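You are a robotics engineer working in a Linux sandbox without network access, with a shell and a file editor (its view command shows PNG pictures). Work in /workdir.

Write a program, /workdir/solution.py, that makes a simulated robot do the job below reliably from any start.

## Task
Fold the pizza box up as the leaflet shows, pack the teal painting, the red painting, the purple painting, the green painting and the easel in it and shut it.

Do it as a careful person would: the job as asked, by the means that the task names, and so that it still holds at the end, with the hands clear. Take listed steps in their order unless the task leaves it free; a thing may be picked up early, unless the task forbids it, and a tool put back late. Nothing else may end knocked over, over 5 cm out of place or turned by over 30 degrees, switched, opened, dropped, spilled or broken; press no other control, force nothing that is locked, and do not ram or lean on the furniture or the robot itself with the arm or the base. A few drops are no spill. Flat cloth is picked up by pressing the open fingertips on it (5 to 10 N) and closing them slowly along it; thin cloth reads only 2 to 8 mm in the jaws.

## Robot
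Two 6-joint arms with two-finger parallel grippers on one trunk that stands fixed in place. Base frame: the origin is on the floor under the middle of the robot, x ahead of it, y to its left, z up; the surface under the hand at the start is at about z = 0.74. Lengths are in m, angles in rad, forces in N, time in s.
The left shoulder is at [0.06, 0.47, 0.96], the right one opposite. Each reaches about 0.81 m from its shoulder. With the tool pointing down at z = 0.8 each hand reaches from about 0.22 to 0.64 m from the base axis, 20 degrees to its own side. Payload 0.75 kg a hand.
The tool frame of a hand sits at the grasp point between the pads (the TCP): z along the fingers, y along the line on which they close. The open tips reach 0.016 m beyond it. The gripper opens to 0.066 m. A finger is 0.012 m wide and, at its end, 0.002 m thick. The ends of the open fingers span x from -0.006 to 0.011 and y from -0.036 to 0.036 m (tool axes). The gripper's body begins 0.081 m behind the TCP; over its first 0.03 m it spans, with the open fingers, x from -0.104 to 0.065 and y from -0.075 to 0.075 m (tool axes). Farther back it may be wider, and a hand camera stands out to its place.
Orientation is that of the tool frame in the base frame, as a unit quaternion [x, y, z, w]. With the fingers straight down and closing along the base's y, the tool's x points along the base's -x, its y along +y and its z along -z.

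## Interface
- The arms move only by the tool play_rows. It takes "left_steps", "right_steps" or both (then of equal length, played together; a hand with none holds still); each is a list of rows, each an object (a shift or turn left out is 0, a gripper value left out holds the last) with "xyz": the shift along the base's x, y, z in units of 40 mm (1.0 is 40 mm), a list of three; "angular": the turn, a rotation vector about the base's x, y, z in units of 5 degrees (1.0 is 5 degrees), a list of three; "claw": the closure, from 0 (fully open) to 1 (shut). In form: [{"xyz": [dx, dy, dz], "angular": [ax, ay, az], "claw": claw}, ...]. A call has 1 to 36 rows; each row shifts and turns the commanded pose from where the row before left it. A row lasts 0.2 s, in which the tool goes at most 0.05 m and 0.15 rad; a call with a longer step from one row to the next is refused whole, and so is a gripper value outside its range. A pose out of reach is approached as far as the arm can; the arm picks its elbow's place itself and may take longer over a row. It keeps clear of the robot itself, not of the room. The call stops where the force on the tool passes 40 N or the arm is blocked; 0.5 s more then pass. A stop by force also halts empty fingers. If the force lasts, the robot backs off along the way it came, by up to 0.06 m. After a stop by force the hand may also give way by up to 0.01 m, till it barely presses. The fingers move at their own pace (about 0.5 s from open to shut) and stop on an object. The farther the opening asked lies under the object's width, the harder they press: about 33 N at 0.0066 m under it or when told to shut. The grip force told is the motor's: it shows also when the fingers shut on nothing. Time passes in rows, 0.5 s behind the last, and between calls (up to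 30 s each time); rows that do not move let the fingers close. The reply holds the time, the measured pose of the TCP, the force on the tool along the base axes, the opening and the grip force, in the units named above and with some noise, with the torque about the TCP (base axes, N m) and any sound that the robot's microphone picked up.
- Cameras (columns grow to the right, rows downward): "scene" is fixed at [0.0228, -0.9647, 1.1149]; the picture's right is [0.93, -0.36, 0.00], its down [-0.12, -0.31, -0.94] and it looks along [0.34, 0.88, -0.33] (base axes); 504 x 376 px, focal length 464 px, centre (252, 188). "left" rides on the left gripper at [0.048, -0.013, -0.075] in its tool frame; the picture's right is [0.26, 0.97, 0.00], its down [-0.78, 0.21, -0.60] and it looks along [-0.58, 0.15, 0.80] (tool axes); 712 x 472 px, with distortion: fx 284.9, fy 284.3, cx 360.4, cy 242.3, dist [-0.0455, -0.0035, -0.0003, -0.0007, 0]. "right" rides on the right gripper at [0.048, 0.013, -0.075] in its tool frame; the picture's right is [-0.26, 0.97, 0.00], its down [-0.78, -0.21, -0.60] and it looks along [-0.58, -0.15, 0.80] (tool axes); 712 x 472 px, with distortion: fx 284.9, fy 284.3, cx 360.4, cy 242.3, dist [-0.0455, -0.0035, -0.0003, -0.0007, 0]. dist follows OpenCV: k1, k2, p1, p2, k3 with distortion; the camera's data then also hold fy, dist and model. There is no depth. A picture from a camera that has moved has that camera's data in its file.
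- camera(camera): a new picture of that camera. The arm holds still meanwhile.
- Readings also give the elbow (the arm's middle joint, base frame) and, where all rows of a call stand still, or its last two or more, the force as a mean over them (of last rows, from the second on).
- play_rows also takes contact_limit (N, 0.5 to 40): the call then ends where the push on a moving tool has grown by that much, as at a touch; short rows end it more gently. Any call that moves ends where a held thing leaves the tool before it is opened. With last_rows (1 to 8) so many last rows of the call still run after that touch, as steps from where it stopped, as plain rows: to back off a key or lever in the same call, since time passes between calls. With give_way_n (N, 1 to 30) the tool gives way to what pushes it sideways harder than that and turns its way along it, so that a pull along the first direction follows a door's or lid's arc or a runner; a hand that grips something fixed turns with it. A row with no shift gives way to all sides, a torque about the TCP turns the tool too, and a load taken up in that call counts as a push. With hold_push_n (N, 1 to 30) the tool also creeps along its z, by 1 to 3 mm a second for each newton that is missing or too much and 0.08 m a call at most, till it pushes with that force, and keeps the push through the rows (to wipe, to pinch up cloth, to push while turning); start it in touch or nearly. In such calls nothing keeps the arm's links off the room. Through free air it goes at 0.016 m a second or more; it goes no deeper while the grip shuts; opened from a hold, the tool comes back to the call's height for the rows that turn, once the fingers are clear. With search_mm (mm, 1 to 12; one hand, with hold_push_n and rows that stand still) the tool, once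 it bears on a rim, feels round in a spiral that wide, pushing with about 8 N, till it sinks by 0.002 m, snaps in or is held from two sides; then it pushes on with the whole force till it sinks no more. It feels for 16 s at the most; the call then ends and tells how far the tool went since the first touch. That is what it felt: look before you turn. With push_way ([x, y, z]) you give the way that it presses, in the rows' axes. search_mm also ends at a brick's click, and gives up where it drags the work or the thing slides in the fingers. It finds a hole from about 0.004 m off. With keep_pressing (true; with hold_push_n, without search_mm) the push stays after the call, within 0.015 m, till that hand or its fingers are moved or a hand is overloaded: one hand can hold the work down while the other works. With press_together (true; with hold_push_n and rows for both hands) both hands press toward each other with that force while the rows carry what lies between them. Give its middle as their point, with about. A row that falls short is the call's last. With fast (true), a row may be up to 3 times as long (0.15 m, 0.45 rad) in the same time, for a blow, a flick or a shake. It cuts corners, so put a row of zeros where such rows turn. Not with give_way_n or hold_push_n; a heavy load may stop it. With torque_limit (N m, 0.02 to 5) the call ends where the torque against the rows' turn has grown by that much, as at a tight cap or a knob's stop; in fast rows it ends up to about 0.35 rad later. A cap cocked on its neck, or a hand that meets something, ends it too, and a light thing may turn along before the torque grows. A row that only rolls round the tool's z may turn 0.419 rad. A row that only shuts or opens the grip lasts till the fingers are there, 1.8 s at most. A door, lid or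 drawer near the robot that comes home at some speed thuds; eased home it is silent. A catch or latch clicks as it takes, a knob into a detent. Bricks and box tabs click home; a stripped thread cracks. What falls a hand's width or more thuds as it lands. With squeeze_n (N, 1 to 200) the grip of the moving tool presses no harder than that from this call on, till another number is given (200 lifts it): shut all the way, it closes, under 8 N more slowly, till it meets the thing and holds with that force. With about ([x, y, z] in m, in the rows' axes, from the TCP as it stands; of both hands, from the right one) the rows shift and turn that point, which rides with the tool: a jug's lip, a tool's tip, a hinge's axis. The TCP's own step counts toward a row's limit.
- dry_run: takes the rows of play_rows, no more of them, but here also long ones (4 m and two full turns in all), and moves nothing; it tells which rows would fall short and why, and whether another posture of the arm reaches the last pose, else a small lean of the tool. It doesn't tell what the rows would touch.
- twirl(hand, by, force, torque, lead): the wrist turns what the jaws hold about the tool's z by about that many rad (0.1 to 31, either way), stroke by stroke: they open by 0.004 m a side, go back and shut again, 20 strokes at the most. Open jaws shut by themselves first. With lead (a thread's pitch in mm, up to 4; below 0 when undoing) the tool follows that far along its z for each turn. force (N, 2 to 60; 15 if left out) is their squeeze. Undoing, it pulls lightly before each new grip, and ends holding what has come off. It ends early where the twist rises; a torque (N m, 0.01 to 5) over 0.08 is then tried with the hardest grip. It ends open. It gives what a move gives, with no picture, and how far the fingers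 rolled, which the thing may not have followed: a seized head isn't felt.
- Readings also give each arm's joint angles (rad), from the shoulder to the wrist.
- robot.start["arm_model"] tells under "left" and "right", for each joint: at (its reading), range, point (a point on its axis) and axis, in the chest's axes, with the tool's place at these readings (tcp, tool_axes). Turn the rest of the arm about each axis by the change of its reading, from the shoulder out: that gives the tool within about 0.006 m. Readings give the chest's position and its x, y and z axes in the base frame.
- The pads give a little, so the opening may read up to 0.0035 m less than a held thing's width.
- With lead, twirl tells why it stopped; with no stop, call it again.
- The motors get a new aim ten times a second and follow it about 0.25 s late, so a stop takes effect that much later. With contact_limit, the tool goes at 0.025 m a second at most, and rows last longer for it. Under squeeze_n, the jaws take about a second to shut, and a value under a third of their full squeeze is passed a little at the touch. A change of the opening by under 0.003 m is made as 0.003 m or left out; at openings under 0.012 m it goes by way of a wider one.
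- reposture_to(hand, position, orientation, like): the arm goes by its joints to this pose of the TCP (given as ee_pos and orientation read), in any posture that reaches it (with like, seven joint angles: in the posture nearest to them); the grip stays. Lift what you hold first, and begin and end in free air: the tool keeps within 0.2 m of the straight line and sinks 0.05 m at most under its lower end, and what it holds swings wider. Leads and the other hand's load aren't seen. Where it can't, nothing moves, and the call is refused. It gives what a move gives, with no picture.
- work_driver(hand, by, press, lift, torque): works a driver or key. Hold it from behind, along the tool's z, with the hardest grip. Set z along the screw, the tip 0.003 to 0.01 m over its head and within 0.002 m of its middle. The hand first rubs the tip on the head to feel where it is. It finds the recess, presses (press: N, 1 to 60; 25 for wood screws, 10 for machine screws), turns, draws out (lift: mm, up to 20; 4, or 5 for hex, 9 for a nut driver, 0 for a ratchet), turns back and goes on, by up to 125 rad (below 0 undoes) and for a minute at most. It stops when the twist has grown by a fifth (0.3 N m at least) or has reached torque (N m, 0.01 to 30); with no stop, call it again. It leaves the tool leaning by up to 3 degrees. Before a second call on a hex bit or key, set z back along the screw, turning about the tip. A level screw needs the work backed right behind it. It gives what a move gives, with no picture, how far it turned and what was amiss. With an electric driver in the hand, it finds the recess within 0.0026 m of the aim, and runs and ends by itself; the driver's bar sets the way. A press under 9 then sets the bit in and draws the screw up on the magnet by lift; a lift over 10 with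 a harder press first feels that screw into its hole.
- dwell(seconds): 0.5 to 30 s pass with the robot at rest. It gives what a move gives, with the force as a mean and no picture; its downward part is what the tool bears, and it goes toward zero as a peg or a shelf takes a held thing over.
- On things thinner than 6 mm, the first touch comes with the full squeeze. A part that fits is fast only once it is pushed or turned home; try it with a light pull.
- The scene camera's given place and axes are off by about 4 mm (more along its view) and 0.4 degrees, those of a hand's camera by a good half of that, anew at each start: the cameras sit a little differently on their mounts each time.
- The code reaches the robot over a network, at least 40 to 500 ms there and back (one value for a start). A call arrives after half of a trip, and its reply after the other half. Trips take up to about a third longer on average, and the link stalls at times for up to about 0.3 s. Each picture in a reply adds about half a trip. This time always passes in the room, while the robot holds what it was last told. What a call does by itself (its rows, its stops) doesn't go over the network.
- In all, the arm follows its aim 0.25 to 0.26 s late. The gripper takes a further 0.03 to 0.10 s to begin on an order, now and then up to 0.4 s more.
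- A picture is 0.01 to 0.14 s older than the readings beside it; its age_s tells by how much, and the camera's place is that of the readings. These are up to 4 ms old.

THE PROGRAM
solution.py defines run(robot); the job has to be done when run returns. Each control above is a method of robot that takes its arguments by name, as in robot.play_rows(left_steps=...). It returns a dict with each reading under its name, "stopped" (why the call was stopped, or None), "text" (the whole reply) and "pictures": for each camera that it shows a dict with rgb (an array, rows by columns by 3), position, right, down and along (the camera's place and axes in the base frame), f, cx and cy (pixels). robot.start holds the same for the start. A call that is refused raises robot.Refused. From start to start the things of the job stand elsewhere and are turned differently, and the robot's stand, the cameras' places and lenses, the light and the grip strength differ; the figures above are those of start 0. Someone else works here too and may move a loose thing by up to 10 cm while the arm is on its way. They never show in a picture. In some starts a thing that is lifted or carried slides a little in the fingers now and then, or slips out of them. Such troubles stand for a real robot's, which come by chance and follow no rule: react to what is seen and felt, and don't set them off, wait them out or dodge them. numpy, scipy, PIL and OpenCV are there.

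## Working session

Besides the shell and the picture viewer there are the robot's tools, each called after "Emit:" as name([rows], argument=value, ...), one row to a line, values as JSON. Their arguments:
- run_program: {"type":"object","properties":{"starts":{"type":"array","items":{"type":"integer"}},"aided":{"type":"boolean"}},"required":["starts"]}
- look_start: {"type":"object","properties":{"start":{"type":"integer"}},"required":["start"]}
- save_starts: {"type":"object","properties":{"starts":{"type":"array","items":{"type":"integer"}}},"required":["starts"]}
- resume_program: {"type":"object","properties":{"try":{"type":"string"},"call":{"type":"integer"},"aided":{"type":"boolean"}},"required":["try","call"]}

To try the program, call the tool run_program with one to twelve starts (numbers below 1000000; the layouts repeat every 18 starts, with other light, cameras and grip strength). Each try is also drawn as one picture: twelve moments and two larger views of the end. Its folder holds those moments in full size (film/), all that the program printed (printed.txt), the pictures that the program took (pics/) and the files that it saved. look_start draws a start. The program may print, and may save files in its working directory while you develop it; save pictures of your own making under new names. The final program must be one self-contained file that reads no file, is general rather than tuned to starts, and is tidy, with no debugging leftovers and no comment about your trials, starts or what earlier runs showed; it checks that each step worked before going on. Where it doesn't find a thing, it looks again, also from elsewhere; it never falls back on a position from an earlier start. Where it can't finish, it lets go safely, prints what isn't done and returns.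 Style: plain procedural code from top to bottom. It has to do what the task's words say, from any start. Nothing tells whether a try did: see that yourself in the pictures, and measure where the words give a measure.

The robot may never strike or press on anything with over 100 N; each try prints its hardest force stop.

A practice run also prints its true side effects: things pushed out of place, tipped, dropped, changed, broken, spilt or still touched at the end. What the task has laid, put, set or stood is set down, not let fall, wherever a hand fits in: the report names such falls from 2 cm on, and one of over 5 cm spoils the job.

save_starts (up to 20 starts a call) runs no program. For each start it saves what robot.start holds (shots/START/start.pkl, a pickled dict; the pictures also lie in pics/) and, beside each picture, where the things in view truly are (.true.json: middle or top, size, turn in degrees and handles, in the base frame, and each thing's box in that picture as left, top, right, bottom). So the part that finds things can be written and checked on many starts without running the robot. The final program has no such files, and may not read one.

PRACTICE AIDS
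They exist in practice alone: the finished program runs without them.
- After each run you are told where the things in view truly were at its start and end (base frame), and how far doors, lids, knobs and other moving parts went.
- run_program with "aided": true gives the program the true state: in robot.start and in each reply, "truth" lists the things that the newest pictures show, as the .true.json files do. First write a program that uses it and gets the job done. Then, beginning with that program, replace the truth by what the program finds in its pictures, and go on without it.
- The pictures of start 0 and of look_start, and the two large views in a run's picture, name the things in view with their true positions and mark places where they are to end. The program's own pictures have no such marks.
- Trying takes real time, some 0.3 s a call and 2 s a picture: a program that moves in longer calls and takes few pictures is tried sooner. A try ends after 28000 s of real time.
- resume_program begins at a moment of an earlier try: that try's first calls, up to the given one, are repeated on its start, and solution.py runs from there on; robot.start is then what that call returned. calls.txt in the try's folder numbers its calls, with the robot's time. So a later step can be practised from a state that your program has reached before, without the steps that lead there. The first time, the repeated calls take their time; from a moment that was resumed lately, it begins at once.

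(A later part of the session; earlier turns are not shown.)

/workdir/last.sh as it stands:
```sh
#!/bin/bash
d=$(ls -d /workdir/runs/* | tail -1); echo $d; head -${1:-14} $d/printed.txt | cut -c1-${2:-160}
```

Emit:
resume_program(try="016_start5", call=20, aided=true)

```text
start 5: the program ran to its end; ended at 264 s after 82 calls; force stops 0; side effects: none; picture: runs/037_start5/film.png
truly, at the start (base frame, m): pizza box middle [0.465, -0.241, 0.741], turned -176.0 degrees; teal painting middle [0.482, 0.176, 0.757], turned -111.0 degrees; pizza box inside top [0.465, -0.243, 0.743], turned -176.0 degrees; red painting middle [0.449, 0.092, 0.757], turned -110.0 degrees; purple painting middle [0.57, 0.142, 0.757], turned -112.0 degrees; green painting middle [0.538, 0.058, 0.757], turned -109.0 degrees; easel middle [0.643, 0.066, 0.758], turned -111.0 degrees; pizza box right front ear middle [0.336, -0.133, 0.741], turned to -0.0 degrees (shut 90.0, open 0.0); pizza box right side middle [0.344, -0.25, 0.741], turned to 0.0 degrees (shut 90.0, open 0.0); pizza box front wall middle [0.456, -0.125, 0.741], turned to -0.0 degrees (shut 90.0, open 0.0); pizza box wall top middle [0.454, -0.098, 0.741], turned to -0.0 degrees (shut 90.0, open 0.0); pizza box inner wall middle [0.452, -0.071, 0.741], turned to 0.0 degrees (shut 90.0, open 0.0); mini painting board middle [0.554, 0.1, 0.744], turned -111.0 degrees; pizza box right back ear middle [0.353, -0.365, 0.741], turned to 0.0 degrees (shut 90.0, open 0.0); pizza box back wall middle [0.474, -0.356, 0.741], turned to -0.0 degrees (shut 90.0, open 0.0); pizza box left front ear middle [0.576, -0.115, 0.741], turned to -0.0 degrees (shut 90.0, open 0.0)
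truly, at the end (base frame, m): pizza box middle [0.395, -0.299, 0.742], turned 180.0 degrees; teal painting middle [0.482, 0.176, 0.757], turned -111.0 degrees; pizza box inside top [0.395, -0.301, 0.743], turned 180.0 degrees; red painting middle [0.449, 0.092, 0.757], turned -110.0 degrees; purple painting middle [0.57, 0.142, 0.757], turned -112.0 degrees; green painting middle [0.538, 0.058, 0.757], turned -109.0 degrees; easel middle [0.643, 0.066, 0.758], turned -111.0 degrees; pizza box left side middle [0.516, -0.299, 0.742], turned to 0.1 degrees (shut 90.0, open 0.0); pizza box left front ear middle [0.516, -0.182, 0.742], turned to 0.0 degrees (shut 90.0, open 0.0); pizza box left back ear middle [0.516, -0.414, 0.742], turned to 0.1 degrees (shut 90.0, open 0.0); pizza box front wall middle [0.395, -0.183, 0.742], turned to 0.0 degrees (shut 90.0, open 0.0); pizza box back wall middle [0.395, -0.415, 0.741], turned to -0.0 degrees (shut 90.0, open 0.0); pizza box wall top middle [0.395, -0.156, 0.742], turned to 0.0 degrees (shut 90.0, open 0.0); pizza box right side middle [0.298, -0.299, 0.766], turned to 87.7 degrees (shut 90.0, open 0.0); pizza box inner wall middle [0.395, -0.129, 0.742], turned to 0.0 degrees (shut 90.0, open 0.0); box leaflet middle [0.761, -0.346, 0.873], turned -88.0 degrees
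truly, parts that move: pizza box right front ear turns from 90 (shut) to 0 (open) degrees: -0 at the start, -64.9 to -0 on the way, -31 at the end; pizza box right side turns from 90 (shut) to 0 (open) degrees: 0 at the start, 0 to 157.2 on the way, 87.7 at the end; pizza box front wall turns from 90 (shut) to 0 (open) degrees: -0 at the start, -0 to 0.2 on the way, 0 at the end; pizza box wall top turns from 90 (shut) to 0 (open) degrees: -0 at the start, -0 to -0 on the way, 0 at the end; pizza box inner wall turns from 90 (shut) to 0 (open) degrees: 0 at the start, 0 to 0 on the way, 0 at the end; pizza box right back ear turns from 90 (shut) to 0 (open) degrees: 0 at the start, -64.9 to 0 on the way, -31.1 at the end; pizza box back wall turns from 90 (shut) to 0 (open) degrees: -0 at the start, -0.3 to 0.1 on the way, -0 at the end; pizza box left front ear turns from 90 (shut) to 0 (open) degrees: -0 at the start, -0 to -0 on the way, 0 at the end
0
31 up [-129 -4 85.5][-77 -4 51.1] op62 gf0 F[1 0 -5] 474 -238 742 yaw 4 | ns=10
36 down [-149 -1 2.8][-83 -0 2.7] op66 gf0 F[5 3 12] 474 -238 741 yaw 4 | ns=10
37 squeeze [-143 -0 2.5][-84 -0 2.6] op59 gf4 F[-2 -1 18] 473 -239 741 yaw 4 | ns=10
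38 roll 55 [-124 -0 36.5][-83 0 3.1] op53 gf4 F[-13 -5 22] 473 -239 741 yaw 4 | ns=59
40 up [-118 -0 84.2][-69 -0 51.2] op59 gf0 F[1 1 -5] 474 -238 742 yaw 4 | ns=26
45 down [-144 -1 2.8][-78 -1 2.9] op66 gf0 F[-0 -0 13] 473 -238 741 yaw 4 | ns=26
46 squeeze [-137 -1 2.4][-79 -1 2.6] op58 gf6 F[-4 -2 16] 472 -239 741 yaw 4 | ns=26
47 roll 48 [-110 -1 28.7][-78 -1 3.3] op41 gf0 F[-9 -3 20] 472 -239 741 yaw 4 | ns=89
49 up [-115 1 87.6][-63 1 53.1] op62 gf0 F[5 3 -5] 474 -238 742 yaw 4 | ns=46
54 down [-134 -0 2.7][-72 -0 2.8] op61 gf1 F[4 1 13] 474 -238 741 yaw 4 | ns=46
55 squeeze [-119 -0 2.4][-75 -1 2.6] op43 gf4 F[-1 -1 14] 471 -238 741 yaw 4 | ns=57
56 roll 33 [-86 -1 11.0][-76 -1 3.3] op12 gf6 F[-12 -4 18] 471 -238 741 yaw 4 | ns=134
58 up [-110 0 83.3][-62 1 50.9] op58 gf0 F[1 1 -4] 479 -236 741 yaw 4 | nbe=-1 nfe=-1 ns=69
62 down [-117 -1 2.4][-51 -0 2.6] op66 gf0 F[0 0 12] 479 -236 741 yaw 4 | nbe=-1 nfe=-1 ns=69
63 hook 144 op 28.3 [-74 -1 20.0][-51 -0 2.7] op28 gf1 F[-14 -7 28] 477 -236 741 yaw 5 | nbe=-9 nfe=-10 ns=139
  STOP 64 stopped in row 2 (right hand): the held thing left the tool; the commanded pose is now the
65 up [-92 -1 73.6][-69 0 56.2] op28 gf0 F[1 2 -5] 512 -236 762 yaw 2 tilt 8 | nbe=-1 nfe=-1 ns=95
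70 down [-108 -0 2.0][-48 -0 2.1] op60 gf1 F[-0 -0 15] 510 -236 741 yaw 2 | nbe=-1 nfe=-1 ns=78
71 hook 156 op 22.0 [-68 -1 17.0][-50 -0 2.8] op23 gf6 F[-18 -8 27] 511 -235 741 yaw 3 | nbe=-35 nfe=-35 ns=149
73 up [-106 -1 77.5][-44 -0 61.3] op64 gf0 F[1 1 -6] 514 -234 742 yaw 2 | nbe=-16 nfe=-16 ns=84
79 down [-104 -1 2.0][-48 -1 2.2] op56 gf1 F[2 1 16] 514 -234 741 yaw 2 | nbe=-16 nfe=-16 ns=84
80 hook 162 op 17.8 [-66 -0 13.6][-51 0 2.6] op18 gf5 F[-3 -2 22] 518 -233 741 yaw 2 | nbe=-65 nfe=-65 ns=157
82 up [-109 -1 78.3][-45 0 61.6] op66 gf0 F[0 1 -5] 519 -232 742 yaw 2 | nbe=-31 nfe=-31 ns=88
[ 400.7 -317.2  -27.2]
-- far side (-1, 10)
96 down [150 -4 -0.3][84 -5 2.5] op66 gf0 F[-4 -2 25] 390 -301 741 yaw 0 | ns=88
97 squeeze [146 -4 -0.5][84 -5 2.4] op62 gf7 F[12 5 29] 390 -301 741 yaw 0 | ns=88
98 roll 58 [90 -3 10.3][86 -3 7.4] op5 gf0 F[2 -0 1] 399 -299 742 yaw 0 | nfe=-31 ns=88
100 up [114 -2 85.4][63 -2 51.1] op61 gf0 F[6 3 -6] 395 -299 742 yaw 0 | nfe=-31 ns=88
FAILED no progress
```

```bash
cd /workdir; ./last.sh 20
```

```text
/workdir/runs/037_start5
-- near side (-1, 0)
27 down [-149 -0 0.2][-85 -1 2.7] op65 gf0 F[3 2 24] 465 -241 741 yaw 4 | 
28 squeeze [-148 -0 0.4][-85 -1 2.7] op63 gf3 F[-7 -3 33] 464 -241 741 yaw 4 | 
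29 roll 59 [-114 -5 20.4][-97 -5 6.6] op22 gf0 F[-8 -3 3] 464 -242 742 yaw 5 | ns=10
31 up [-129 -4 85.5][-77 -4 51.1] op62 gf0 F[1 0 -5] 474 -238 742 yaw 4 | ns=10
36 down [-149 -1 2.8][-83 -0 2.7] op66 gf0 F[5 3 12] 474 -238 741 yaw 4 | ns=10
37 squeeze [-143 -0 2.5][-84 -0 2.6] op59 gf4 F[-2 -1 18] 473 -239 741 yaw 4 | ns=10
38 roll 55 [-124 -0 36.5][-83 0 3.1] op53 gf4 F[-13 -5 22] 473 -239 741 yaw 4 | ns=59
40 up [-118 -0 84.2][-69 -0 51.2] op59 gf0 F[1 1 -5] 474 -238 742 yaw 4 | ns=26
45 down [-144 -1 2.8][-78 -1 2.9] op66 gf0 F[-0 -0 13] 473 -238 741 yaw 4 | ns=26
46 squeeze [-137 -1 2.4][-79 -1 2.6] op58 gf6 F[-4 -2 16] 472 -239 741 yaw 4 | ns=26
47 roll 48 [-110 -1 28.7][-78 -1 3.3] op41 gf0 F[-9 -3 20] 472 -239 741 yaw 4 | ns=89
49 up [-115 1 87.6][-63 1 53.1] op62 gf0 F[5 3 -5] 474 -238 742 yaw 4 | ns=46
54 down [-134 -0 2.7][-72 -0 2.8] op61 gf1 F[4 1 13] 474 -238 741 yaw 4 | ns=46
55 squeeze [-119 -0 2.4][-75 -1 2.6] op43 gf4 F[-1 -1 14] 471 -238 741 yaw 4 | ns=57
56 roll 33 [-86 -1 11.0][-76 -1 3.3] op12 gf6 F[-12 -4 18] 471 -238 741 yaw 4 | ns=134
58 up [-110 0 83.3][-62 1 50.9] op58 gf0 F[1 1 -4] 479 -236 741 yaw 4 | nbe=-1 nfe=-1 ns=69
62 down [-117 -1 2.4][-51 -0 2.6] op66 gf0 F[0 0 12] 479 -236 741 yaw 4 | nbe=-1 nfe=-1 ns=69
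63 hook 144 op 28.3 [-74 -1 20.0][-51 -0 2.7] op28 gf1 F[-14 -7 28] 477 -236 741 yaw 5 | nbe=-9 nfe=-10 ns=139
  STOP 64 stopped in row 2 (right hand): the held thing left the tool; the commanded pose is now the
```

```bash
cd /workdir && ls && ls src dev && wc -l src/* && cat mk.sh last.sh && cat src/a_core.py
```

```text
__pycache__
dev
last.sh
mk.sh
pics
runs
shots
solution.py
src
start0
tmp
dev:
boxm.py
e1.py
e2.py
e3.py
kin.py
x1.py
x10.py
x11.py
x12.py
x13.py
x14.py
x15.py
x16.py
x2.py
x3.py
x4.py
x5.py
x6.py
x7.py
x8.py
x9.py

src:
a_core.py
b_box.py
c_survey.py
dev.py
e_fold.py
  328 src/a_core.py
  249 src/b_box.py
   63 src/c_survey.py
  130 src/dev.py
  219 src/e_fold.py
  989 total
#!/bin/bash
# usage: mk.sh exp.py [checkpoint.pkl | runfolder call]
cd /workdir
{ cat src/[a-c]_*.py; cat src/[e-y]_*.py 2>/dev/null; cat src/dev.py
if [ -n "$3" ]; then python3 -c "
import pickle,base64
print('CK = %r' % base64.b64encode(pickle.load(open('runs/$2/cks.pkl','rb'))[$3]).decode())"
elif [ -n "$2" ]; then echo "CK = '$(base64 -w0 $2)'"; else echo "CK = None"; fi
cat $1; } > solution.py
python3 -m py_compile solution.py
#!/bin/bash
d=$(ls -d /workdir/runs/* | tail -1); echo $d; head -${1:-14} $d/printed.txt | cut -c1-${2:-160}
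"""Fold a pizza box from its flat blank, pack four paintings and an easel in it, and shut it."""
from types import SimpleNamespace

import cv2
import numpy as np
from scipy.ndimage import map_coordinates
from scipy.optimize import least_squares
from scipy.spatial.transform import Rotation

HANDS = ("left", "right")
JOINTS = [0, 1, 3, 4, 5, 6]     # the third of the seven listed joints is a dummy
TABLE = 0.74
TIP = 0.0152                    # the fingertips lie this far beyond the TCP
JAW = 0.066
EX, EY, EZ = np.eye(3)
DOWN = np.diag([-1.0, 1.0, -1.0])
BODY_X = 0.185                  # the hands have to stay ahead of the robot's body
HULL = np.array([[0, 78, -72], [0, -78, -72], [0, 78, -96], [0, -78, -96], [60, 0, -75], [-104, 0, -120], [0, 0, 15]]) / 1000


class Failed(Exception):
    """A step could not be done."""


# ---------------------------------------------------------------- rotations

def turn(axis, angle):
    """Rotation matrix about a unit axis (angle in rad)."""
    x, y, z = axis
    c, s = np.cos(angle), np.sin(angle)
    k = 1 - c
    return np.array([[c + x * x * k, x * y * k - z * s, x * z * k + y * s],
                     [y * x * k + z * s, c + y * y * k, y * z * k - x * s],
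                     [z * x * k - y * s, z * y * k + x * s, c + z * z * k]])


def deg(axis, angle):
    return turn(axis, np.radians(angle))


def from_vec(vec):
    angle = np.linalg.norm(vec)
    return turn(np.asarray(vec) / angle, angle) if angle > 1e-12 else np.eye(3)


def to_vec(rot):
    vec = 0.5 * np.array([rot[2, 1] - rot[1, 2], rot[0, 2] - rot[2, 0], rot[1, 0] - rot[0, 1]])
    sine, cosine = np.linalg.norm(vec), 0.5 * (np.trace(rot) - 1)
    if cosine < -0.9:
        return Rotation.from_matrix(rot).as_rotvec()
    return vec * (np.arctan2(sine, cosine) / sine) if sine > 1e-12 else vec


def nearest_rotation(matrix):
    u, _, vt = np.linalg.svd(matrix)
    return u @ vt


def unit(vec):
    return np.asarray(vec, float) / np.linalg.norm(vec)


def mm(*values):
    return np.array(values, float) / 1000


# ---------------------------------------------------------------- arm model

# The tool rests short of its command: per joint by friction (against the last motion) and by sag.
# Parameters: command offset (6), friction (6), sag per N m (4), friction per N m (2).
LAG_GUESS = 1e-3 * np.array([0, 0, 0, 0, 0, 0, 2.4, 4, 8.3, 2.2, 3.6, 2.6, -2.1, -2.4, -11, -6, 1.25, -0.55])
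LAG_SPREAD = 1e-3 * np.array([4, 4, 4, 10, 10, 10, 1, 2.5, 2.5, 1, 1.5, 1, 0.4, 0.6, 3, 2, 0.3, 0.3])
# The readings are off by joint zeros (6) and flex per N m (2); the camera by its mount (3 + 3).
FLAW_GUESS = np.r_[np.zeros(6), -0.0008, -0.0014, np.zeros(6)]
FLAW_SPREAD = np.r_[0.01, 0.015, 0.015, 0.04, 0.04, 0.05, 0.0006, 0.001, [0.002] * 3, [0.004] * 3]
STIFFNESS = np.array([215, 215, 200, 45, 48, 35.0])     # N m / rad


def make_arm(start, hand):
    model = start["arm_model"][hand]
    chest, origin = np.array(start["chest axes"]).T, np.array(start["chest position"])
    axes = np.array(model["axis"])[JOINTS] @ chest.T
    arm = SimpleNamespace(
        hand=hand, at=np.array(model["at"])[JOINTS], limits=np.array(model["range"])[JOINTS],
        points=np.array(model["point"])[JOINTS] @ chest.T + origin,
        axes=axes / np.linalg.norm(axes, axis=1)[:, None], tcp=chest @ model["tcp"] + origin,
        tool=nearest_rotation(chest @ np.array(model["tool_axes"]).T),
        flaw=FLAW_GUESS.copy(), lag=LAG_GUESS.copy(), lag_cov=np.diag(LAG_SPREAD ** 2), side=np.zeros(6),
        aim=None, anchor=None)
    read_arm(arm, start)
    arm.command = command_for(arm, arm.q)
    arm.claw = 1 - arm.opening / JAW
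    return arm


def chain(arm, q):
    """TCP position and rotation, and each joint's point and axis, at these joint angles."""
    rot, shift, points, axes = np.eye(3), np.zeros(3), [], []
    for point, axis, angle in zip(arm.points, arm.axes, q - arm.at):
        points.append(rot @ point + shift)
        axes.append(rot @ axis)
        rot = rot @ turn(axis, angle)
        shift = points[-1] - rot @ point
    return rot @ arm.tcp + shift, rot @ arm.tool, np.array(points), np.array(axes)


def jacobian(pos, points, axes):
    return np.vstack([np.cross(axes, pos - points).T, axes.T])


def solve_joints(arm, pos, rot, q):
    """Joint angles near q for a pose, and what is left of the pose error."""
    for _ in range(50):
        p, r, points, axes = chain(arm, q)
        error = np.r_[pos - p, to_vec(rot @ r.T)]
        if np.abs(error).max() < 2e-5:
            break
        jac = jacobian(p, points, axes)
        step = np.linalg.solve(jac.T @ jac + 1e-5 * np.eye(6), jac.T @ error)
        q = np.clip(q + step * min(1, 0.3 / np.abs(step).max()), *arm.limits.T)
    return q, np.abs(error).max()


def weight_torques(arm, q):
    pos, rot, points, axes = chain(arm, q)
    torques = np.zeros(6)
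    for count, centre, mass in ((2, (points[1] + points[2]) / 2, 0.8), (3, (points[2] + points[4]) / 2, 0.9),
                                (6, pos - 0.13 * rot[:, 2], 1.0)):
        lever = centre - points[:count]
        torques[:count] += 9.81 * mass * (axes[:count, 1] * lever[:, 0] - axes[:count, 0] * lever[:, 1])
    return torques


def joint_error(flaw, torques):
    """True joint angles less the read ones."""
    return flaw[:6] + np.r_[0, flaw[6:8] * (torques[1:3] - [7.0, 4.0]), 0, 0, 0]


def read_arm(arm, reply):
    hand = arm.hand
    arm.read = np.array(reply[hand + "_ee_pos"]), Rotation.from_quat(reply[hand + "_orientation"]).as_matrix()
    arm.q = solve_joints(arm, *arm.read, np.array(reply[hand + "_joint angles"])[JOINTS])[0]
    arm.opening = reply[hand + "_opening"]
    arm.force = np.array(reply[hand + "_ft_force"])


def true_joints(arm):
    return arm.q + joint_error(arm.flaw, weight_torques(arm, arm.q))


def true_pose(arm):
    return chain(arm, true_joints(arm))[:2]


def lag_terms(arm, q, side):
    """Matrix from the lag parameters to the command's lead over the pose (position, rotation)."""
    pos, rot, points, axes = chain(arm, q)
    jac, torques = jacobian(pos, points, axes), weight_torques(arm, q)
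    offset = np.eye(6)
    offset[3:, 3:] = rot
    return pos, rot, jac, np.hstack([offset, jac * side, (jac * torques)[:, 1:5], (jac * side * np.abs(torques))[:, 1:3]])


def command_for(arm, q, wrench=np.zeros(6)):
    """The command for a pose. While the tool presses, friction is not allowed for, so that the force stays steady."""
    pos, rot, jac, terms = lag_terms(arm, q, arm.side * max(1 - np.linalg.norm(wrench[:3]) / 8, 0))
    lead = terms @ arm.lag + jac @ (jac.T @ wrench / STIFFNESS)
    return pos + lead[:3], from_vec(lead[3:]) @ rot


def learn_lag(arm):
    """Kalman update of the lag model from a move that ended in free air."""
    pos, rot, _, terms = lag_terms(arm, arm.q, arm.side)
    lead = np.r_[arm.command[0] - pos, to_vec(arm.command[1] @ rot.T)]
    cov = arm.lag_cov + np.diag(np.r_[[0.0005] * 3, [0.001] * 3, np.zeros(12)] ** 2)
    spread = terms @ cov @ terms.T + np.diag(np.r_[[0.0006] * 3, [0.0025] * 3] ** 2)
    surprise = lead - terms @ arm.lag
    if surprise @ np.linalg.solve(spread, surprise) > 60:
        cov = cov + np.diag(np.r_[surprise[:3], [np.linalg.norm(surprise[3:])] * 3, np.zeros(12)] ** 2)
        spread = terms @ cov @ terms.T + np.diag(np.r_[[0.0006] * 3, [0.0025] * 3] ** 2)
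    gain = cov @ terms.T @ np.linalg.inv(spread)
    arm.lag = arm.lag + gain @ surprise
    arm.lag_cov = cov - gain @ terms @ cov


# ---------------------------------------------------------------- motion

def take_reply(job, reply):
    job.reply = reply
    for arm in job.arms.values():
        read_arm(arm, reply)
    return reply


def pose(pos, rot, opening=None, wrench=np.zeros(6)):
    """A point of a path: true TCP pose, jaw opening, and the force and torque that the tool is to exert."""
    return SimpleNamespace(pos=np.array(pos, float), rot=rot, opening=opening, wrench=wrench)


def commands_along(arm, path):
    """Commanded poses that make the true tool follow a path, with friction and sag allowed for."""
    q_true, anchor, commands = true_joints(arm), arm.anchor if arm.aim else arm.q, []
    for point in path:
        q_true, miss = solve_joints(arm, point.pos, point.rot, q_true)
        if miss > 0.003:
            raise Failed("the %s arm cannot reach %s" % (arm.hand, np.round(point.pos, 3)))
        q = q_true - joint_error(arm.flaw, weight_torques(arm, q_true))
        reverse = (q - anchor) * arm.side < -0.0015
        onward = ((q - anchor) * arm.side > 0) | ((arm.side == 0) & (np.abs(q - anchor) > 0.0015))
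        arm.side = np.where(reverse | onward, np.sign(q - anchor), arm.side)
        anchor = np.where(reverse | onward, q, anchor)
        commands.append((*command_for(arm, q, point.wrench), point.opening))
    arm.aim, arm.anchor = path[-1], anchor
    return commands


def play(job, paths, free=True, **options):
    """Plays one path per hand, a row per point. free: the tools end touching nothing stiff."""
    count = max(len(path) for path in paths.values())
    commands = {hand: commands_along(job.arms[hand], path + path[-1:] * (count - len(path)))
                for hand, path in paths.items()}
    rows = {hand: [] for hand in paths}
    for index in range(count):
        steps = {}
        for hand in paths:
            arm, (pos, rot, opening) = job.arms[hand], commands[hand][index]
            claw = arm.claw if opening is None else float(np.clip(1 - opening / JAW, 0, 1))
            steps[hand] = pos - arm.command[0], to_vec(rot @ arm.command[1].T), claw
            arm.command, arm.claw = (pos, rot), claw
        parts = 1 + int(max(max(np.linalg.norm(s) / 0.048, np.linalg.norm(t) / 0.145) for s, t, _ in steps.values()))
        for hand, (shift, spin, claw) in steps.items():
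            rows[hand] += [{"xyz": (shift / 0.04 / parts).tolist(),
                            "angular": (np.degrees(spin) / 5 / parts).tolist(), "claw": claw}] * parts
    total = len(rows[next(iter(rows))])
    for first in range(0, total, 36):
        steps = {hand + "_steps": hand_rows[first:first + 36] for hand, hand_rows in rows.items()}
        reply = take_reply(job, job.robot.play_rows(**steps, **options))
        if reply["stopped"]:
            for hand in paths:
                arm = job.arms[hand]
                arm.side, arm.aim = np.zeros(6), None
                arm.command, arm.claw = command_for(arm, arm.q), 1 - arm.opening / JAW
                arm.lag_cov[:6, :6] += np.diag(LAG_SPREAD[:6] ** 2)
            return False
    if free:
        for hand in paths:
            learn_lag(job.arms[hand])
            job.arms[hand].aim = None
    return True


def between(a, b, step, ease=False):
    """Points from a (left out) to b, at most step metres or 6 * step rad apart."""
    spin = to_vec(b.rot @ a.rot.T)
    size = max(np.linalg.norm(b.pos - a.pos) / step, np.linalg.norm(spin) / min(6 * step, 0.13),
               np.linalg.norm(b.wrench[:3] - a.wrench[:3]) / (1500 * step))
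    jaws = a.opening is not None and b.opening is not None
    if jaws:
        size = max(size, abs(b.opening - a.opening) / (2 * step))
    shares = list(np.linspace(0, 1, int(size) + 2)[1:])
    if ease and size > 1:
        shares[-1:] = [1 - 0.4 * shares[0], 1 - 0.1 * shares[0], 1]
    return [pose(a.pos + t * (b.pos - a.pos), from_vec(t * spin) @ a.rot,
                 a.opening + t * (b.opening - a.opening) if jaws else b.opening, a.wrench + t * (b.wrench - a.wrench))
            for t in shares]


def path_through(job, hand, points, step, start=None):
    last, path = start or job.arms[hand].aim or pose(*true_pose(job.arms[hand])), []
    for index, point in enumerate(points):
        path += between(last, point, step, ease=index == len(points) - 1 and step > 0.008)
        last = point
    return path


def move(job, hand, *points, step=0.025, free=True, start=None, **options):
    """Straight moves through the given points."""
    return play(job, {hand: path_through(job, hand, points, step, start)}, free, **options)


def settle(job, hand, point, tolerance=0.0008):
    """Corrects what is left of the position error in free air."""
    for _ in range(3):
        if np.linalg.norm(true_pose(job.arms[hand])[0] - point.pos) < tolerance:
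            break
        play(job, {hand: [point] * 2})


def swing(job, hand, point, like=None):
    """A long move through free air, straight in the joints so that the wrist never flips."""
    arm = job.arms[hand]
    q0 = true_joints(arm)
    q1, miss = solve_joints(arm, point.pos, point.rot, posture_for(arm, point.pos, point.rot) if like is None else like)
    if miss > 0.003:
        raise Failed("the %s arm cannot reach %s" % (hand, np.round(point.pos, 3)))
    count = 2 + int(max(np.abs(q1 - q0).max() / 0.11, np.linalg.norm(point.pos - chain(arm, q0)[0]) / 0.03))
    shares = list(np.linspace(0, 1, count + 1)[1:-1]) + [1 - 0.4 / count, 1 - 0.1 / count, 1]
    return play(job, {hand: [pose(*chain(arm, q0 + t * (q1 - q0))[:2], point.opening) for t in shares]})


def posture_for(arm, pos, rot):
    """A first guess of the joints for a pose: elbow up, wrist bent down."""
    wrist = pos - 0.2 * rot[:, 2] - arm.points[1]
    q = np.array([np.arctan2(wrist[1], wrist[0]) * arm.axes[0, 2], 0.4, 1.4, 0.0, 1.2, 0.0])
    reached = chain(arm, q)[1]
    lean = np.cross(reached[:, 2], rot[:, 2])
    spin = to_vec(rot @ (from_vec(lean) @ reached).T)
    q[5] = np.clip(spin @ rot[:, 2] * np.sign(chain(arm, q)[3][5] @ reached[:, 2]), -3, 3)
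    return q


def reachable(arm, point, margin=0.05):
    """Joints for a pose if the arm gets there well inside its limits and off its singular postures."""
    q, miss = solve_joints(arm, point.pos, point.rot, posture_for(arm, point.pos, point.rot))
    inside = np.all(q > arm.limits[:, 0] + margin) and np.all(q < arm.limits[:, 1] - margin)
    return q if miss < 0.001 and inside and q[2] > 0.5 and q[4] > 0.2 else None


def ease_of(arm, points):
    """The least room (rad) to a joint limit, a singular posture or the robot's body along a path; below 0: no way."""
    q, room = posture_for(arm, points[0].pos, points[0].rot), 0.5
    for point in points[:1] + [p for a, b in zip(points, points[1:]) for p in between(a, b, 0.03)]:
        q, miss = solve_joints(arm, point.pos, point.rot, q)
        if miss > 0.001:
            return -1 - miss
        gap = (point.pos + HULL @ point.rot.T)[:, 0].min() - BODY_X
        room = min(room, (q - arm.limits[:, 0]).min(), (arm.limits[:, 1] - q).min(), q[2] - 0.4, abs(q[4]) - 0.15, 20 * gap)
    return room
```

```bash
cd /workdir && cat src/b_box.py src/c_survey.py
```

```text
# ---------------------------------------------------------------- the box

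# Box frame: origin on the table under the middle of the floor, y toward the slotted front wall, z up.
# Each panel: parent, a point of its crease, the crease's axis, its outline in the flat blank (mm),
# and which edges of the outline are cut. "far" is +x, "near" is -x.
CARD = 0.003


def make_panels():
    def whole(half):
        return half + [(-x, y) for x, y in half[::-1]]

    panels = {
        "floor": (None, (0, 0), (1, 0), whole([(96.5, -91.5), (96.5, 91.5)]), ()),
        "front": ("floor", (0, 91.5), (1, 0), whole([(98, 91.5), (98, 139.6)]), (0, 2)),
        "top": ("front", (0, 139.6), (1, 0), whole([(93.8, 139.6), (93.8, 146.3)]), (0, 2)),
        "inner": ("top", (0, 146.3), (1, 0), whole([(93.8, 146.3), (91.1, 192.6), (70, 192.6), (69, 195.6),
                                                    (36, 195.6), (35, 192.6)]), tuple(range(11))),
        "back": ("floor", (0, -91.5), (-1, 0), whole([(96.5, -139.6), (96.5, -91.5)]), (0, 2)),
        "lid": ("back", (0, -139.6), (-1, 0), whole([(93.3, -313.6), (93.3, -139.6)]), ()),
        "flap": ("lid", (0, -313.6), (-1, 0), whole([(76, -354.3), (87.8, -313.6)]), (0, 2, 3))}
    for sign, name in ((1, "far"), (-1, "near")):
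        for part, parent, point, axis, outline, cut in (
                ("side", "floor", (96.5, 0), (0, -sign), [(96.5, -88.2), (144.7, -88.2), (144.7, 88.2), (96.5, 88.2)], (1,)),
                ("front ear", name + " side", (0, 88.2), (1, 0),
                 [(99.1, 88.2), (142.8, 88.2), (142.8, 128.3), (132.9, 148.2), (99.1, 148.2)], (1, 2, 3, 4)),
                ("back ear", name + " side", (0, -88.2), (-1, 0),
                 [(99.4, -88.2), (142.9, -88.2), (142.9, -124.2), (133, -144), (99.4, -144)], (1, 2, 3, 4)),
                ("wing", "lid", (93.3, 0), (0, -sign), [(93.3, -306.9), (132.5, -291.7), (132.5, -190.3), (120, -166.9),
                                                        (110, -154.5), (101, -148.6), (93.3, -146.6)], (0, 1, 2, 3, 4, 5))):
            panels[name + " " + part] = (parent, (sign * point[0], point[1]), axis,
                                         [(sign * x, y) for x, y in outline], cut)
    made = {}
    for name, (parent, point, axis, outline, cut) in panels.items():
        outline = np.array(outline, float) / 1000
        along = np.roll(outline, -1, axis=0) - outline
        sense = np.sign(np.sum(outline[:, 0] * along[:, 1] - outline[:, 1] * along[:, 0]))
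        outward = sense * np.c_[along[:, 1], -along[:, 0]] / np.linalg.norm(along, axis=1)[:, None]
        made[name] = SimpleNamespace(parent=parent, pivot=np.r_[mm(*point), CARD / 2], axis=np.r_[axis, 0.0],
                                     outline=outline, outward=outward, cut=cut)
    return made


PANELS = make_panels()
CREASES = [name for name in PANELS if name != "floor"]


def box_frame(place):
    """Rotation and origin of the box frame for a place (x, y, yaw)."""
    return turn(EZ, place[2]), np.r_[place[:2], TABLE]


def panel_frames(place, folds):
    """For each panel the rotation and shift that take flat-blank points to the base frame (folds in degrees)."""
    frames = {"floor": box_frame(place)}
    for name in CREASES:
        panel = PANELS[name]
        rot, shift = frames[panel.parent]
        folded = rot @ deg(panel.axis, folds[name])
        frames[name] = folded, shift + (rot - folded) @ panel.pivot
    return frames


def edge_samples(name, edges, spacing):
    """Points along edges of a panel's outline, and the outward direction at each."""
    panel, points, outward = PANELS[name], [np.zeros((0, 2))], [np.zeros((0, 2))]
    for index in edges:
        a, b = panel.outline[index], panel.outline[(index + 1) % len(panel.outline)]
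        count = int(np.linalg.norm(b - a) / spacing)
        if count >= 2:
            points.append(a + (np.arange(count)[:, None] + 1) / (count + 1) * (b - a))
            outward.append(np.tile(panel.outward[index], (count, 1)))
    return np.vstack(points), np.vstack(outward)


def blank_outline():
    """Samples of the flat blank's outer outline (the narrow slits left out)."""
    parts = [edge_samples(name, panel.cut[:-1] if "ear" in name else panel.cut, 0.004)
             for name, panel in PANELS.items() if name not in ("front", "top", "back")]
    return np.vstack([part[0] for part in parts]), np.vstack([part[1] for part in parts])


# ---------------------------------------------------------------- pictures

def project(view, points, rot=None, pos=None):
    """Pixels of base-frame points, and whether each lies within the lens's field."""
    local = (points - (view.pos if pos is None else pos)) @ (view.rot if rot is None else rot)
    depth = np.maximum(local[..., 2], 1e-4)
    x, y = local[..., 0] / depth, local[..., 1] / depth
    k1, k2, p1, p2, k3 = view.dist
    r2 = np.minimum(x * x + y * y, 3.6)
    gain = 1 + r2 * (k1 + r2 * (k2 + r2 * k3))
    u = (x * gain + 2 * p1 * x * y + p2 * (r2 + 2 * x * x)) * view.lens[0, 0] + view.lens[0, 2]
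    v = (y * gain + p1 * (r2 + 2 * y * y) + 2 * p2 * x * y) * view.lens[1, 1] + view.lens[1, 2]
    height, width = view.rgb.shape[:2]
    seen = (local[..., 2] > 0.01) & (r2 < 3.5) & (u > 0) & (v > 0) & (u < width - 1) & (v < height - 1)
    return np.stack([u, v], axis=-1), seen


def sample(image, pixels, outside=np.nan):
    return map_coordinates(image, [pixels[..., 1], pixels[..., 0]], order=1, cval=outside)


def camera_pose(arm, view, flaw):
    """Where a hand's camera truly was, for given flaws of the arm."""
    pos, rot = chain(arm, view.q + joint_error(flaw, view.torques))[:2]
    return rot @ from_vec(flaw[11:14]) @ view.mount[0], pos + rot @ (view.mount[1] + flaw[8:11])


def make_view(job, camera, picture):
    rgb = np.asarray(picture["rgb"])[..., :3]
    smooth = cv2.GaussianBlur(rgb.astype(np.float32), (0, 0), 0.7)
    total = smooth.sum(axis=2)
    view = SimpleNamespace(
        camera=camera, rgb=rgb, smooth=smooth, light=total / 3, warmth=(smooth[..., 0] - smooth[..., 2]) / (total + 30),
        lens=np.array([[picture["f"], 0, picture["cx"]], [0, picture.get("fy", picture["f"]), picture["cy"]], [0, 0, 1]]),
        dist=np.array(picture.get("dist", [0] * 5), float), pos=np.array(picture["position"], float),
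        rot=nearest_rotation(np.array([picture["right"], picture["down"], picture["along"]], float).T))
    black = (view.light < 75) & (view.warmth < 0.06)
    view.hidden = cv2.dilate(cv2.morphologyEx(black.astype(np.uint8), cv2.MORPH_OPEN, np.ones((5, 5))),
                             np.ones((5, 5))).astype(np.float32)
    if camera in job.arms:
        arm = job.arms[camera]
        view.q, view.torques = arm.q.copy(), weight_torques(arm, arm.q)
        view.mount = arm.read[1].T @ view.rot, arm.read[1].T @ (view.pos - arm.read[0])
        view.rot, view.pos = camera_pose(arm, view, arm.flaw)
    return view


def look(job, camera):
    return make_view(job, camera, job.robot.camera(camera=camera)["pictures"][camera])


def top_down(view, image, xs, ys, height):
    """An image resampled on a level plane: rows along the base's x, columns along its y."""
    grid = np.stack([*np.meshgrid(xs, ys, indexing="ij"), np.full((len(xs), len(ys)), height)], axis=-1)
    pixels, seen = project(view, grid)
    pixels = pixels.astype(np.float32)
    seen &= cv2.remap(view.hidden, pixels[..., 0], pixels[..., 1], cv2.INTER_LINEAR) < 0.5
    return cv2.remap(image, pixels[..., 0], pixels[..., 1], cv2.INTER_LINEAR), seen


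def search_blank(views):
    """Coarse place of the flat blank: its shape is matched against the brown areas on the table."""
    cell = 0.006
    xs, ys = np.arange(-0.25, 1.05, cell), np.arange(-1.1, 0.75, cell)
    votes = np.zeros((len(xs), len(ys)), np.float32)
    for view in views:
        warmth, seen = top_down(view, view.warmth, xs, ys, TABLE)
        seen &= np.hypot(*np.meshgrid(xs - view.pos[0], ys - view.pos[1], indexing="ij")) < 0.55
        if seen.sum() > 500:
            low, high = np.percentile(warmth[seen], [10, 90])
            votes += seen * np.clip((warmth - (low + high) / 2) / 0.03, -1, 1)
    votes, best = np.clip(votes, -1, 1), (-np.inf, None)
    for yaw in np.radians(np.arange(-180, 180, 5)):
        shape = np.zeros((141, 141), np.uint8)
        for panel in PANELS.values():
            corners = panel.outline @ turn(EZ, yaw)[:2, :2].T / cell + 70
            cv2.fillPoly(shape, [np.round(corners[:, ::-1]).astype(np.int32)], 1)
        template = 2.0 * shape - cv2.dilate(shape, np.ones((11, 11)))
        score = cv2.matchTemplate(votes, template.astype(np.float32), cv2.TM_CCORR)
        row, column = np.unravel_index(score.argmax(), score.shape)
        if score.max() > best[0]:
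            best = score.max(), np.array([xs[row + 70], ys[column + 70], yaw])
    return best[1]


def find_edges(view, pixels, normals, reach):
    """Along each normal, the offset of the strongest step from card to table, and whether there is one."""
    offsets = np.arange(-reach - 2, reach + 2.01, 0.5)
    line = pixels[:, None] + offsets[None, :, None] * normals[:, None]
    profile = np.where(sample(view.hidden, line, 1) > 0, np.nan, sample(view.warmth, line))
    drop, offsets = np.nan_to_num(profile[:, :-4] - profile[:, 4:]), offsets[2:-2]
    peak = np.clip((drop * (1 - 0.3 * np.abs(offsets) / reach)).argmax(axis=1), 1, len(offsets) - 2)
    before, at, after = (drop[np.arange(len(peak)), peak + shift] for shift in (-1, 0, 1))
    fine = 0.5 * np.clip(0.5 * (before - after) / np.minimum(before - 2 * at + after, -1e-9), -1, 1)
    return offsets[peak] + fine, (at > 0.025) & (before > 0) & (after > 0)


def edge_normals(view, points, along, outward, rot=None, pos=None):
    """Pixels of edge points, unit normals of the edges in the picture (outward), and which are in view."""
    pixels, seen = project(view, points, rot, pos)
    tangent = project(view, points + 0.001 * along, rot, pos)[0] - pixels
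    normals = np.c_[tangent[:, 1], -tangent[:, 0]] / (np.linalg.norm(tangent, axis=1)[:, None] + 1e-9)
    facing = ((project(view, points + 0.001 * outward, rot, pos)[0] - pixels) * normals).sum(axis=1)
    return pixels, normals * np.where(facing < 0, -1, 1)[:, None], seen


def register_blank(view, place, reaches, nudge=(0, 0, 0)):
    """Fits the camera's pose to the flat blank's outline; returns the matched edges and their share."""
    flat, flat_out = blank_outline()
    box_rot, box_pos = box_frame(place)
    outward = np.c_[flat_out, np.zeros(len(flat))] @ box_rot.T
    rot, pos = from_vec(nudge) @ view.rot, view.pos
    for reach in reaches:
        facing = ((pos - box_pos - np.c_[flat, np.zeros(len(flat))] @ box_rot.T) * outward).sum(axis=1) > 0
        local = np.c_[flat, np.where(facing, 0, CARD)]
        points = local @ box_rot.T + box_pos
        pixels, normals, seen = edge_normals(view, points, np.cross(EZ, outward), outward, rot, pos)
        seen &= sample(view.hidden, pixels, 1) == 0
        offsets, found = find_edges(view, pixels, normals, reach)
        found &= seen
        target = (pixels + offsets[:, None] * normals)[found]

        def misses(x):
            r, p = from_vec(x[:3]) @ rot, pos + x[3:]
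            edges = ((project(view, points[found], r, p)[0] - target) * normals[found]).sum(axis=1)
            return np.r_[edges, (p - view.pos) * reach / 0.06, to_vec(r @ view.rot.T) * reach / 0.3]

        fit = least_squares(misses, np.zeros(6), loss="cauchy", f_scale=reach / 4, x_scale=[1, 1, 1, 0.3, 0.3, 0.3],
                            max_nfev=12)
        rot, pos = from_vec(fit.x[:3]) @ rot, pos + fit.x[3:]
    good = np.abs(fit.fun[:-6]) < 1.0
    return SimpleNamespace(view=view, local=local[found][good], target=target[good], normals=normals[found][good],
                           count=good.sum(), share=good.sum() / max(seen.sum(), 1))


def match_blank(view, place, sure):
    """register_blank from several first guesses; None if the outline is not there."""
    best = register_blank(view, place, (12, 8, 5, 3) if sure else (40, 30, 20, 12, 8, 5, 3))
    for nudge in np.vstack([np.zeros(3), 0.07 * np.eye(3), -0.07 * np.eye(3)]):
        if best.share > 0.75:
            break
        other = register_blank(view, place, (40, 30, 20, 12, 8, 5, 3), nudge)
        best = other if other.count > best.count else best
    return best if best.share > 0.55 and best.count > 50 else None


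def fit_flaws(job):
    """Joint zeros, flex and camera mounts of both arms, and the blank's places, from all matched outlines."""
    arms = [job.arms[hand] for hand in HANDS]
    first = np.r_[arms[0].flaw, arms[1].flaw, np.ravel(job.places)]

    def misses(x):
        flaws, rows = dict(zip(HANDS, x[:28].reshape(2, 14))), []
        for index, match in job.matches:
            view, (box_rot, box_pos) = match.view, box_frame(x[28:].reshape(-1, 3)[index])
            rot, pos = camera_pose(job.arms[view.camera], view, flaws[view.camera])
            pixels = project(view, match.local @ box_rot.T + box_pos, rot, pos)[0]
            rows.append(((pixels - match.target) * match.normals).sum(axis=1) * np.sqrt(12 / match.count))
        return np.concatenate(rows + [(flaw - FLAW_GUESS) / FLAW_SPREAD for flaw in flaws.values()]
                              + [(x[28:] - first[28:]) / 0.1])

    x = least_squares(misses, first, x_scale=np.r_[FLAW_SPREAD, FLAW_SPREAD, [0.01] * (len(first) - 28)], max_nfev=10).x
    arms[0].flaw, arms[1].flaw = x[:14], x[14:28]
    job.places = list(x[28:].reshape(-1, 3))
    job.place = job.places[-1]


# ---------------------------------------------------------------- finding the blank, calibrating

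def make_job(robot):
    job = SimpleNamespace(robot=robot, reply=robot.start, arms={hand: make_arm(robot.start, hand) for hand in HANDS},
                          folds=dict.fromkeys(CREASES, 0.0), matches=[], places=[], place=None)
    return job


def in_box(job, *coordinates):
    """Base-frame point for box coordinates in mm."""
    rot, origin = box_frame(job.place)
    return origin + rot @ mm(*coordinates)


def viewpoint(target, distance, heading, pitch, opening=0.0, roll=0.0):
    """A pose whose camera sees the target above the fingertips. The tool is turned by heading about the
    vertical; at pitch 0 it points down, above 0 it points toward where the camera looks."""
    rot = deg(EZ, heading) @ deg(EY, -pitch) @ deg(EX, roll) @ DOWN
    return pose(target - rot @ (distance * unit([-0.3, 0, 0.95]) + [0.048, 0, -0.075]), rot, opening)


def park(job, hand):
    side = 1 if hand == "left" else -1
    swing(job, hand, pose([0.33, side * 0.42, 1.02], DOWN))


def calibrate_from(job, hand, point):
    """Takes one picture of the flat blank for the calibration."""
    if reachable(job.arms[hand], point) is None:
        return False
    swing(job, hand, point)
    match = match_blank(look(job, hand), job.place, sure=sum(m.view.camera == hand for _, m in job.matches) >= 3)
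    if match:
        job.matches.append((len(job.places) - 1, match))
        fit_flaws(job)
    return match is not None


def survey(job):
    """Finds the blank, and with it as the pattern finds how the right arm's readings are off."""
    park(job, "left")
    views = []
    for x, y in ((0.36, -0.28), (0.36, -0.12), (0.36, -0.45), (0.44, -0.28)):
        swing(job, "right", pose([x, y, 1.0], deg(EY, 12) @ DOWN, 0.0))
        views.append(look(job, "right"))
        job.place = search_blank(views)
        match = match_blank(views[-1], job.place, sure=False)
        if match and match.count > 150:
            break
    else:
        raise Failed("the flat box was not found")
    job.places, job.matches = [job.place], [(0, match)]
    fit_flaws(job)
    good = 0
    for x, y, distance, heading, pitch, roll in (
            (0, -40, 0.30, 60, 0, 0), (0, 60, 0.24, 100, 15, 0), (0, 100, 0.22, 40, 10, 20), (0, 80, 0.22, 0, 25, 0),
            (0, 20, 0.24, -20, -15, -20), (0, -120, 0.24, -80, 10, 0), (0, -220, 0.22, -120, -10, 0),
            (0, -200, 0.24, -30, 10, 20), (0, 0, 0.26, 150, -15, 0)):
        good += calibrate_from(job, "right", viewpoint(in_box(job, x, y, 0), distance, heading, pitch, roll=roll))
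    if good < 4:
        raise Failed("the flat box could not be measured")
```

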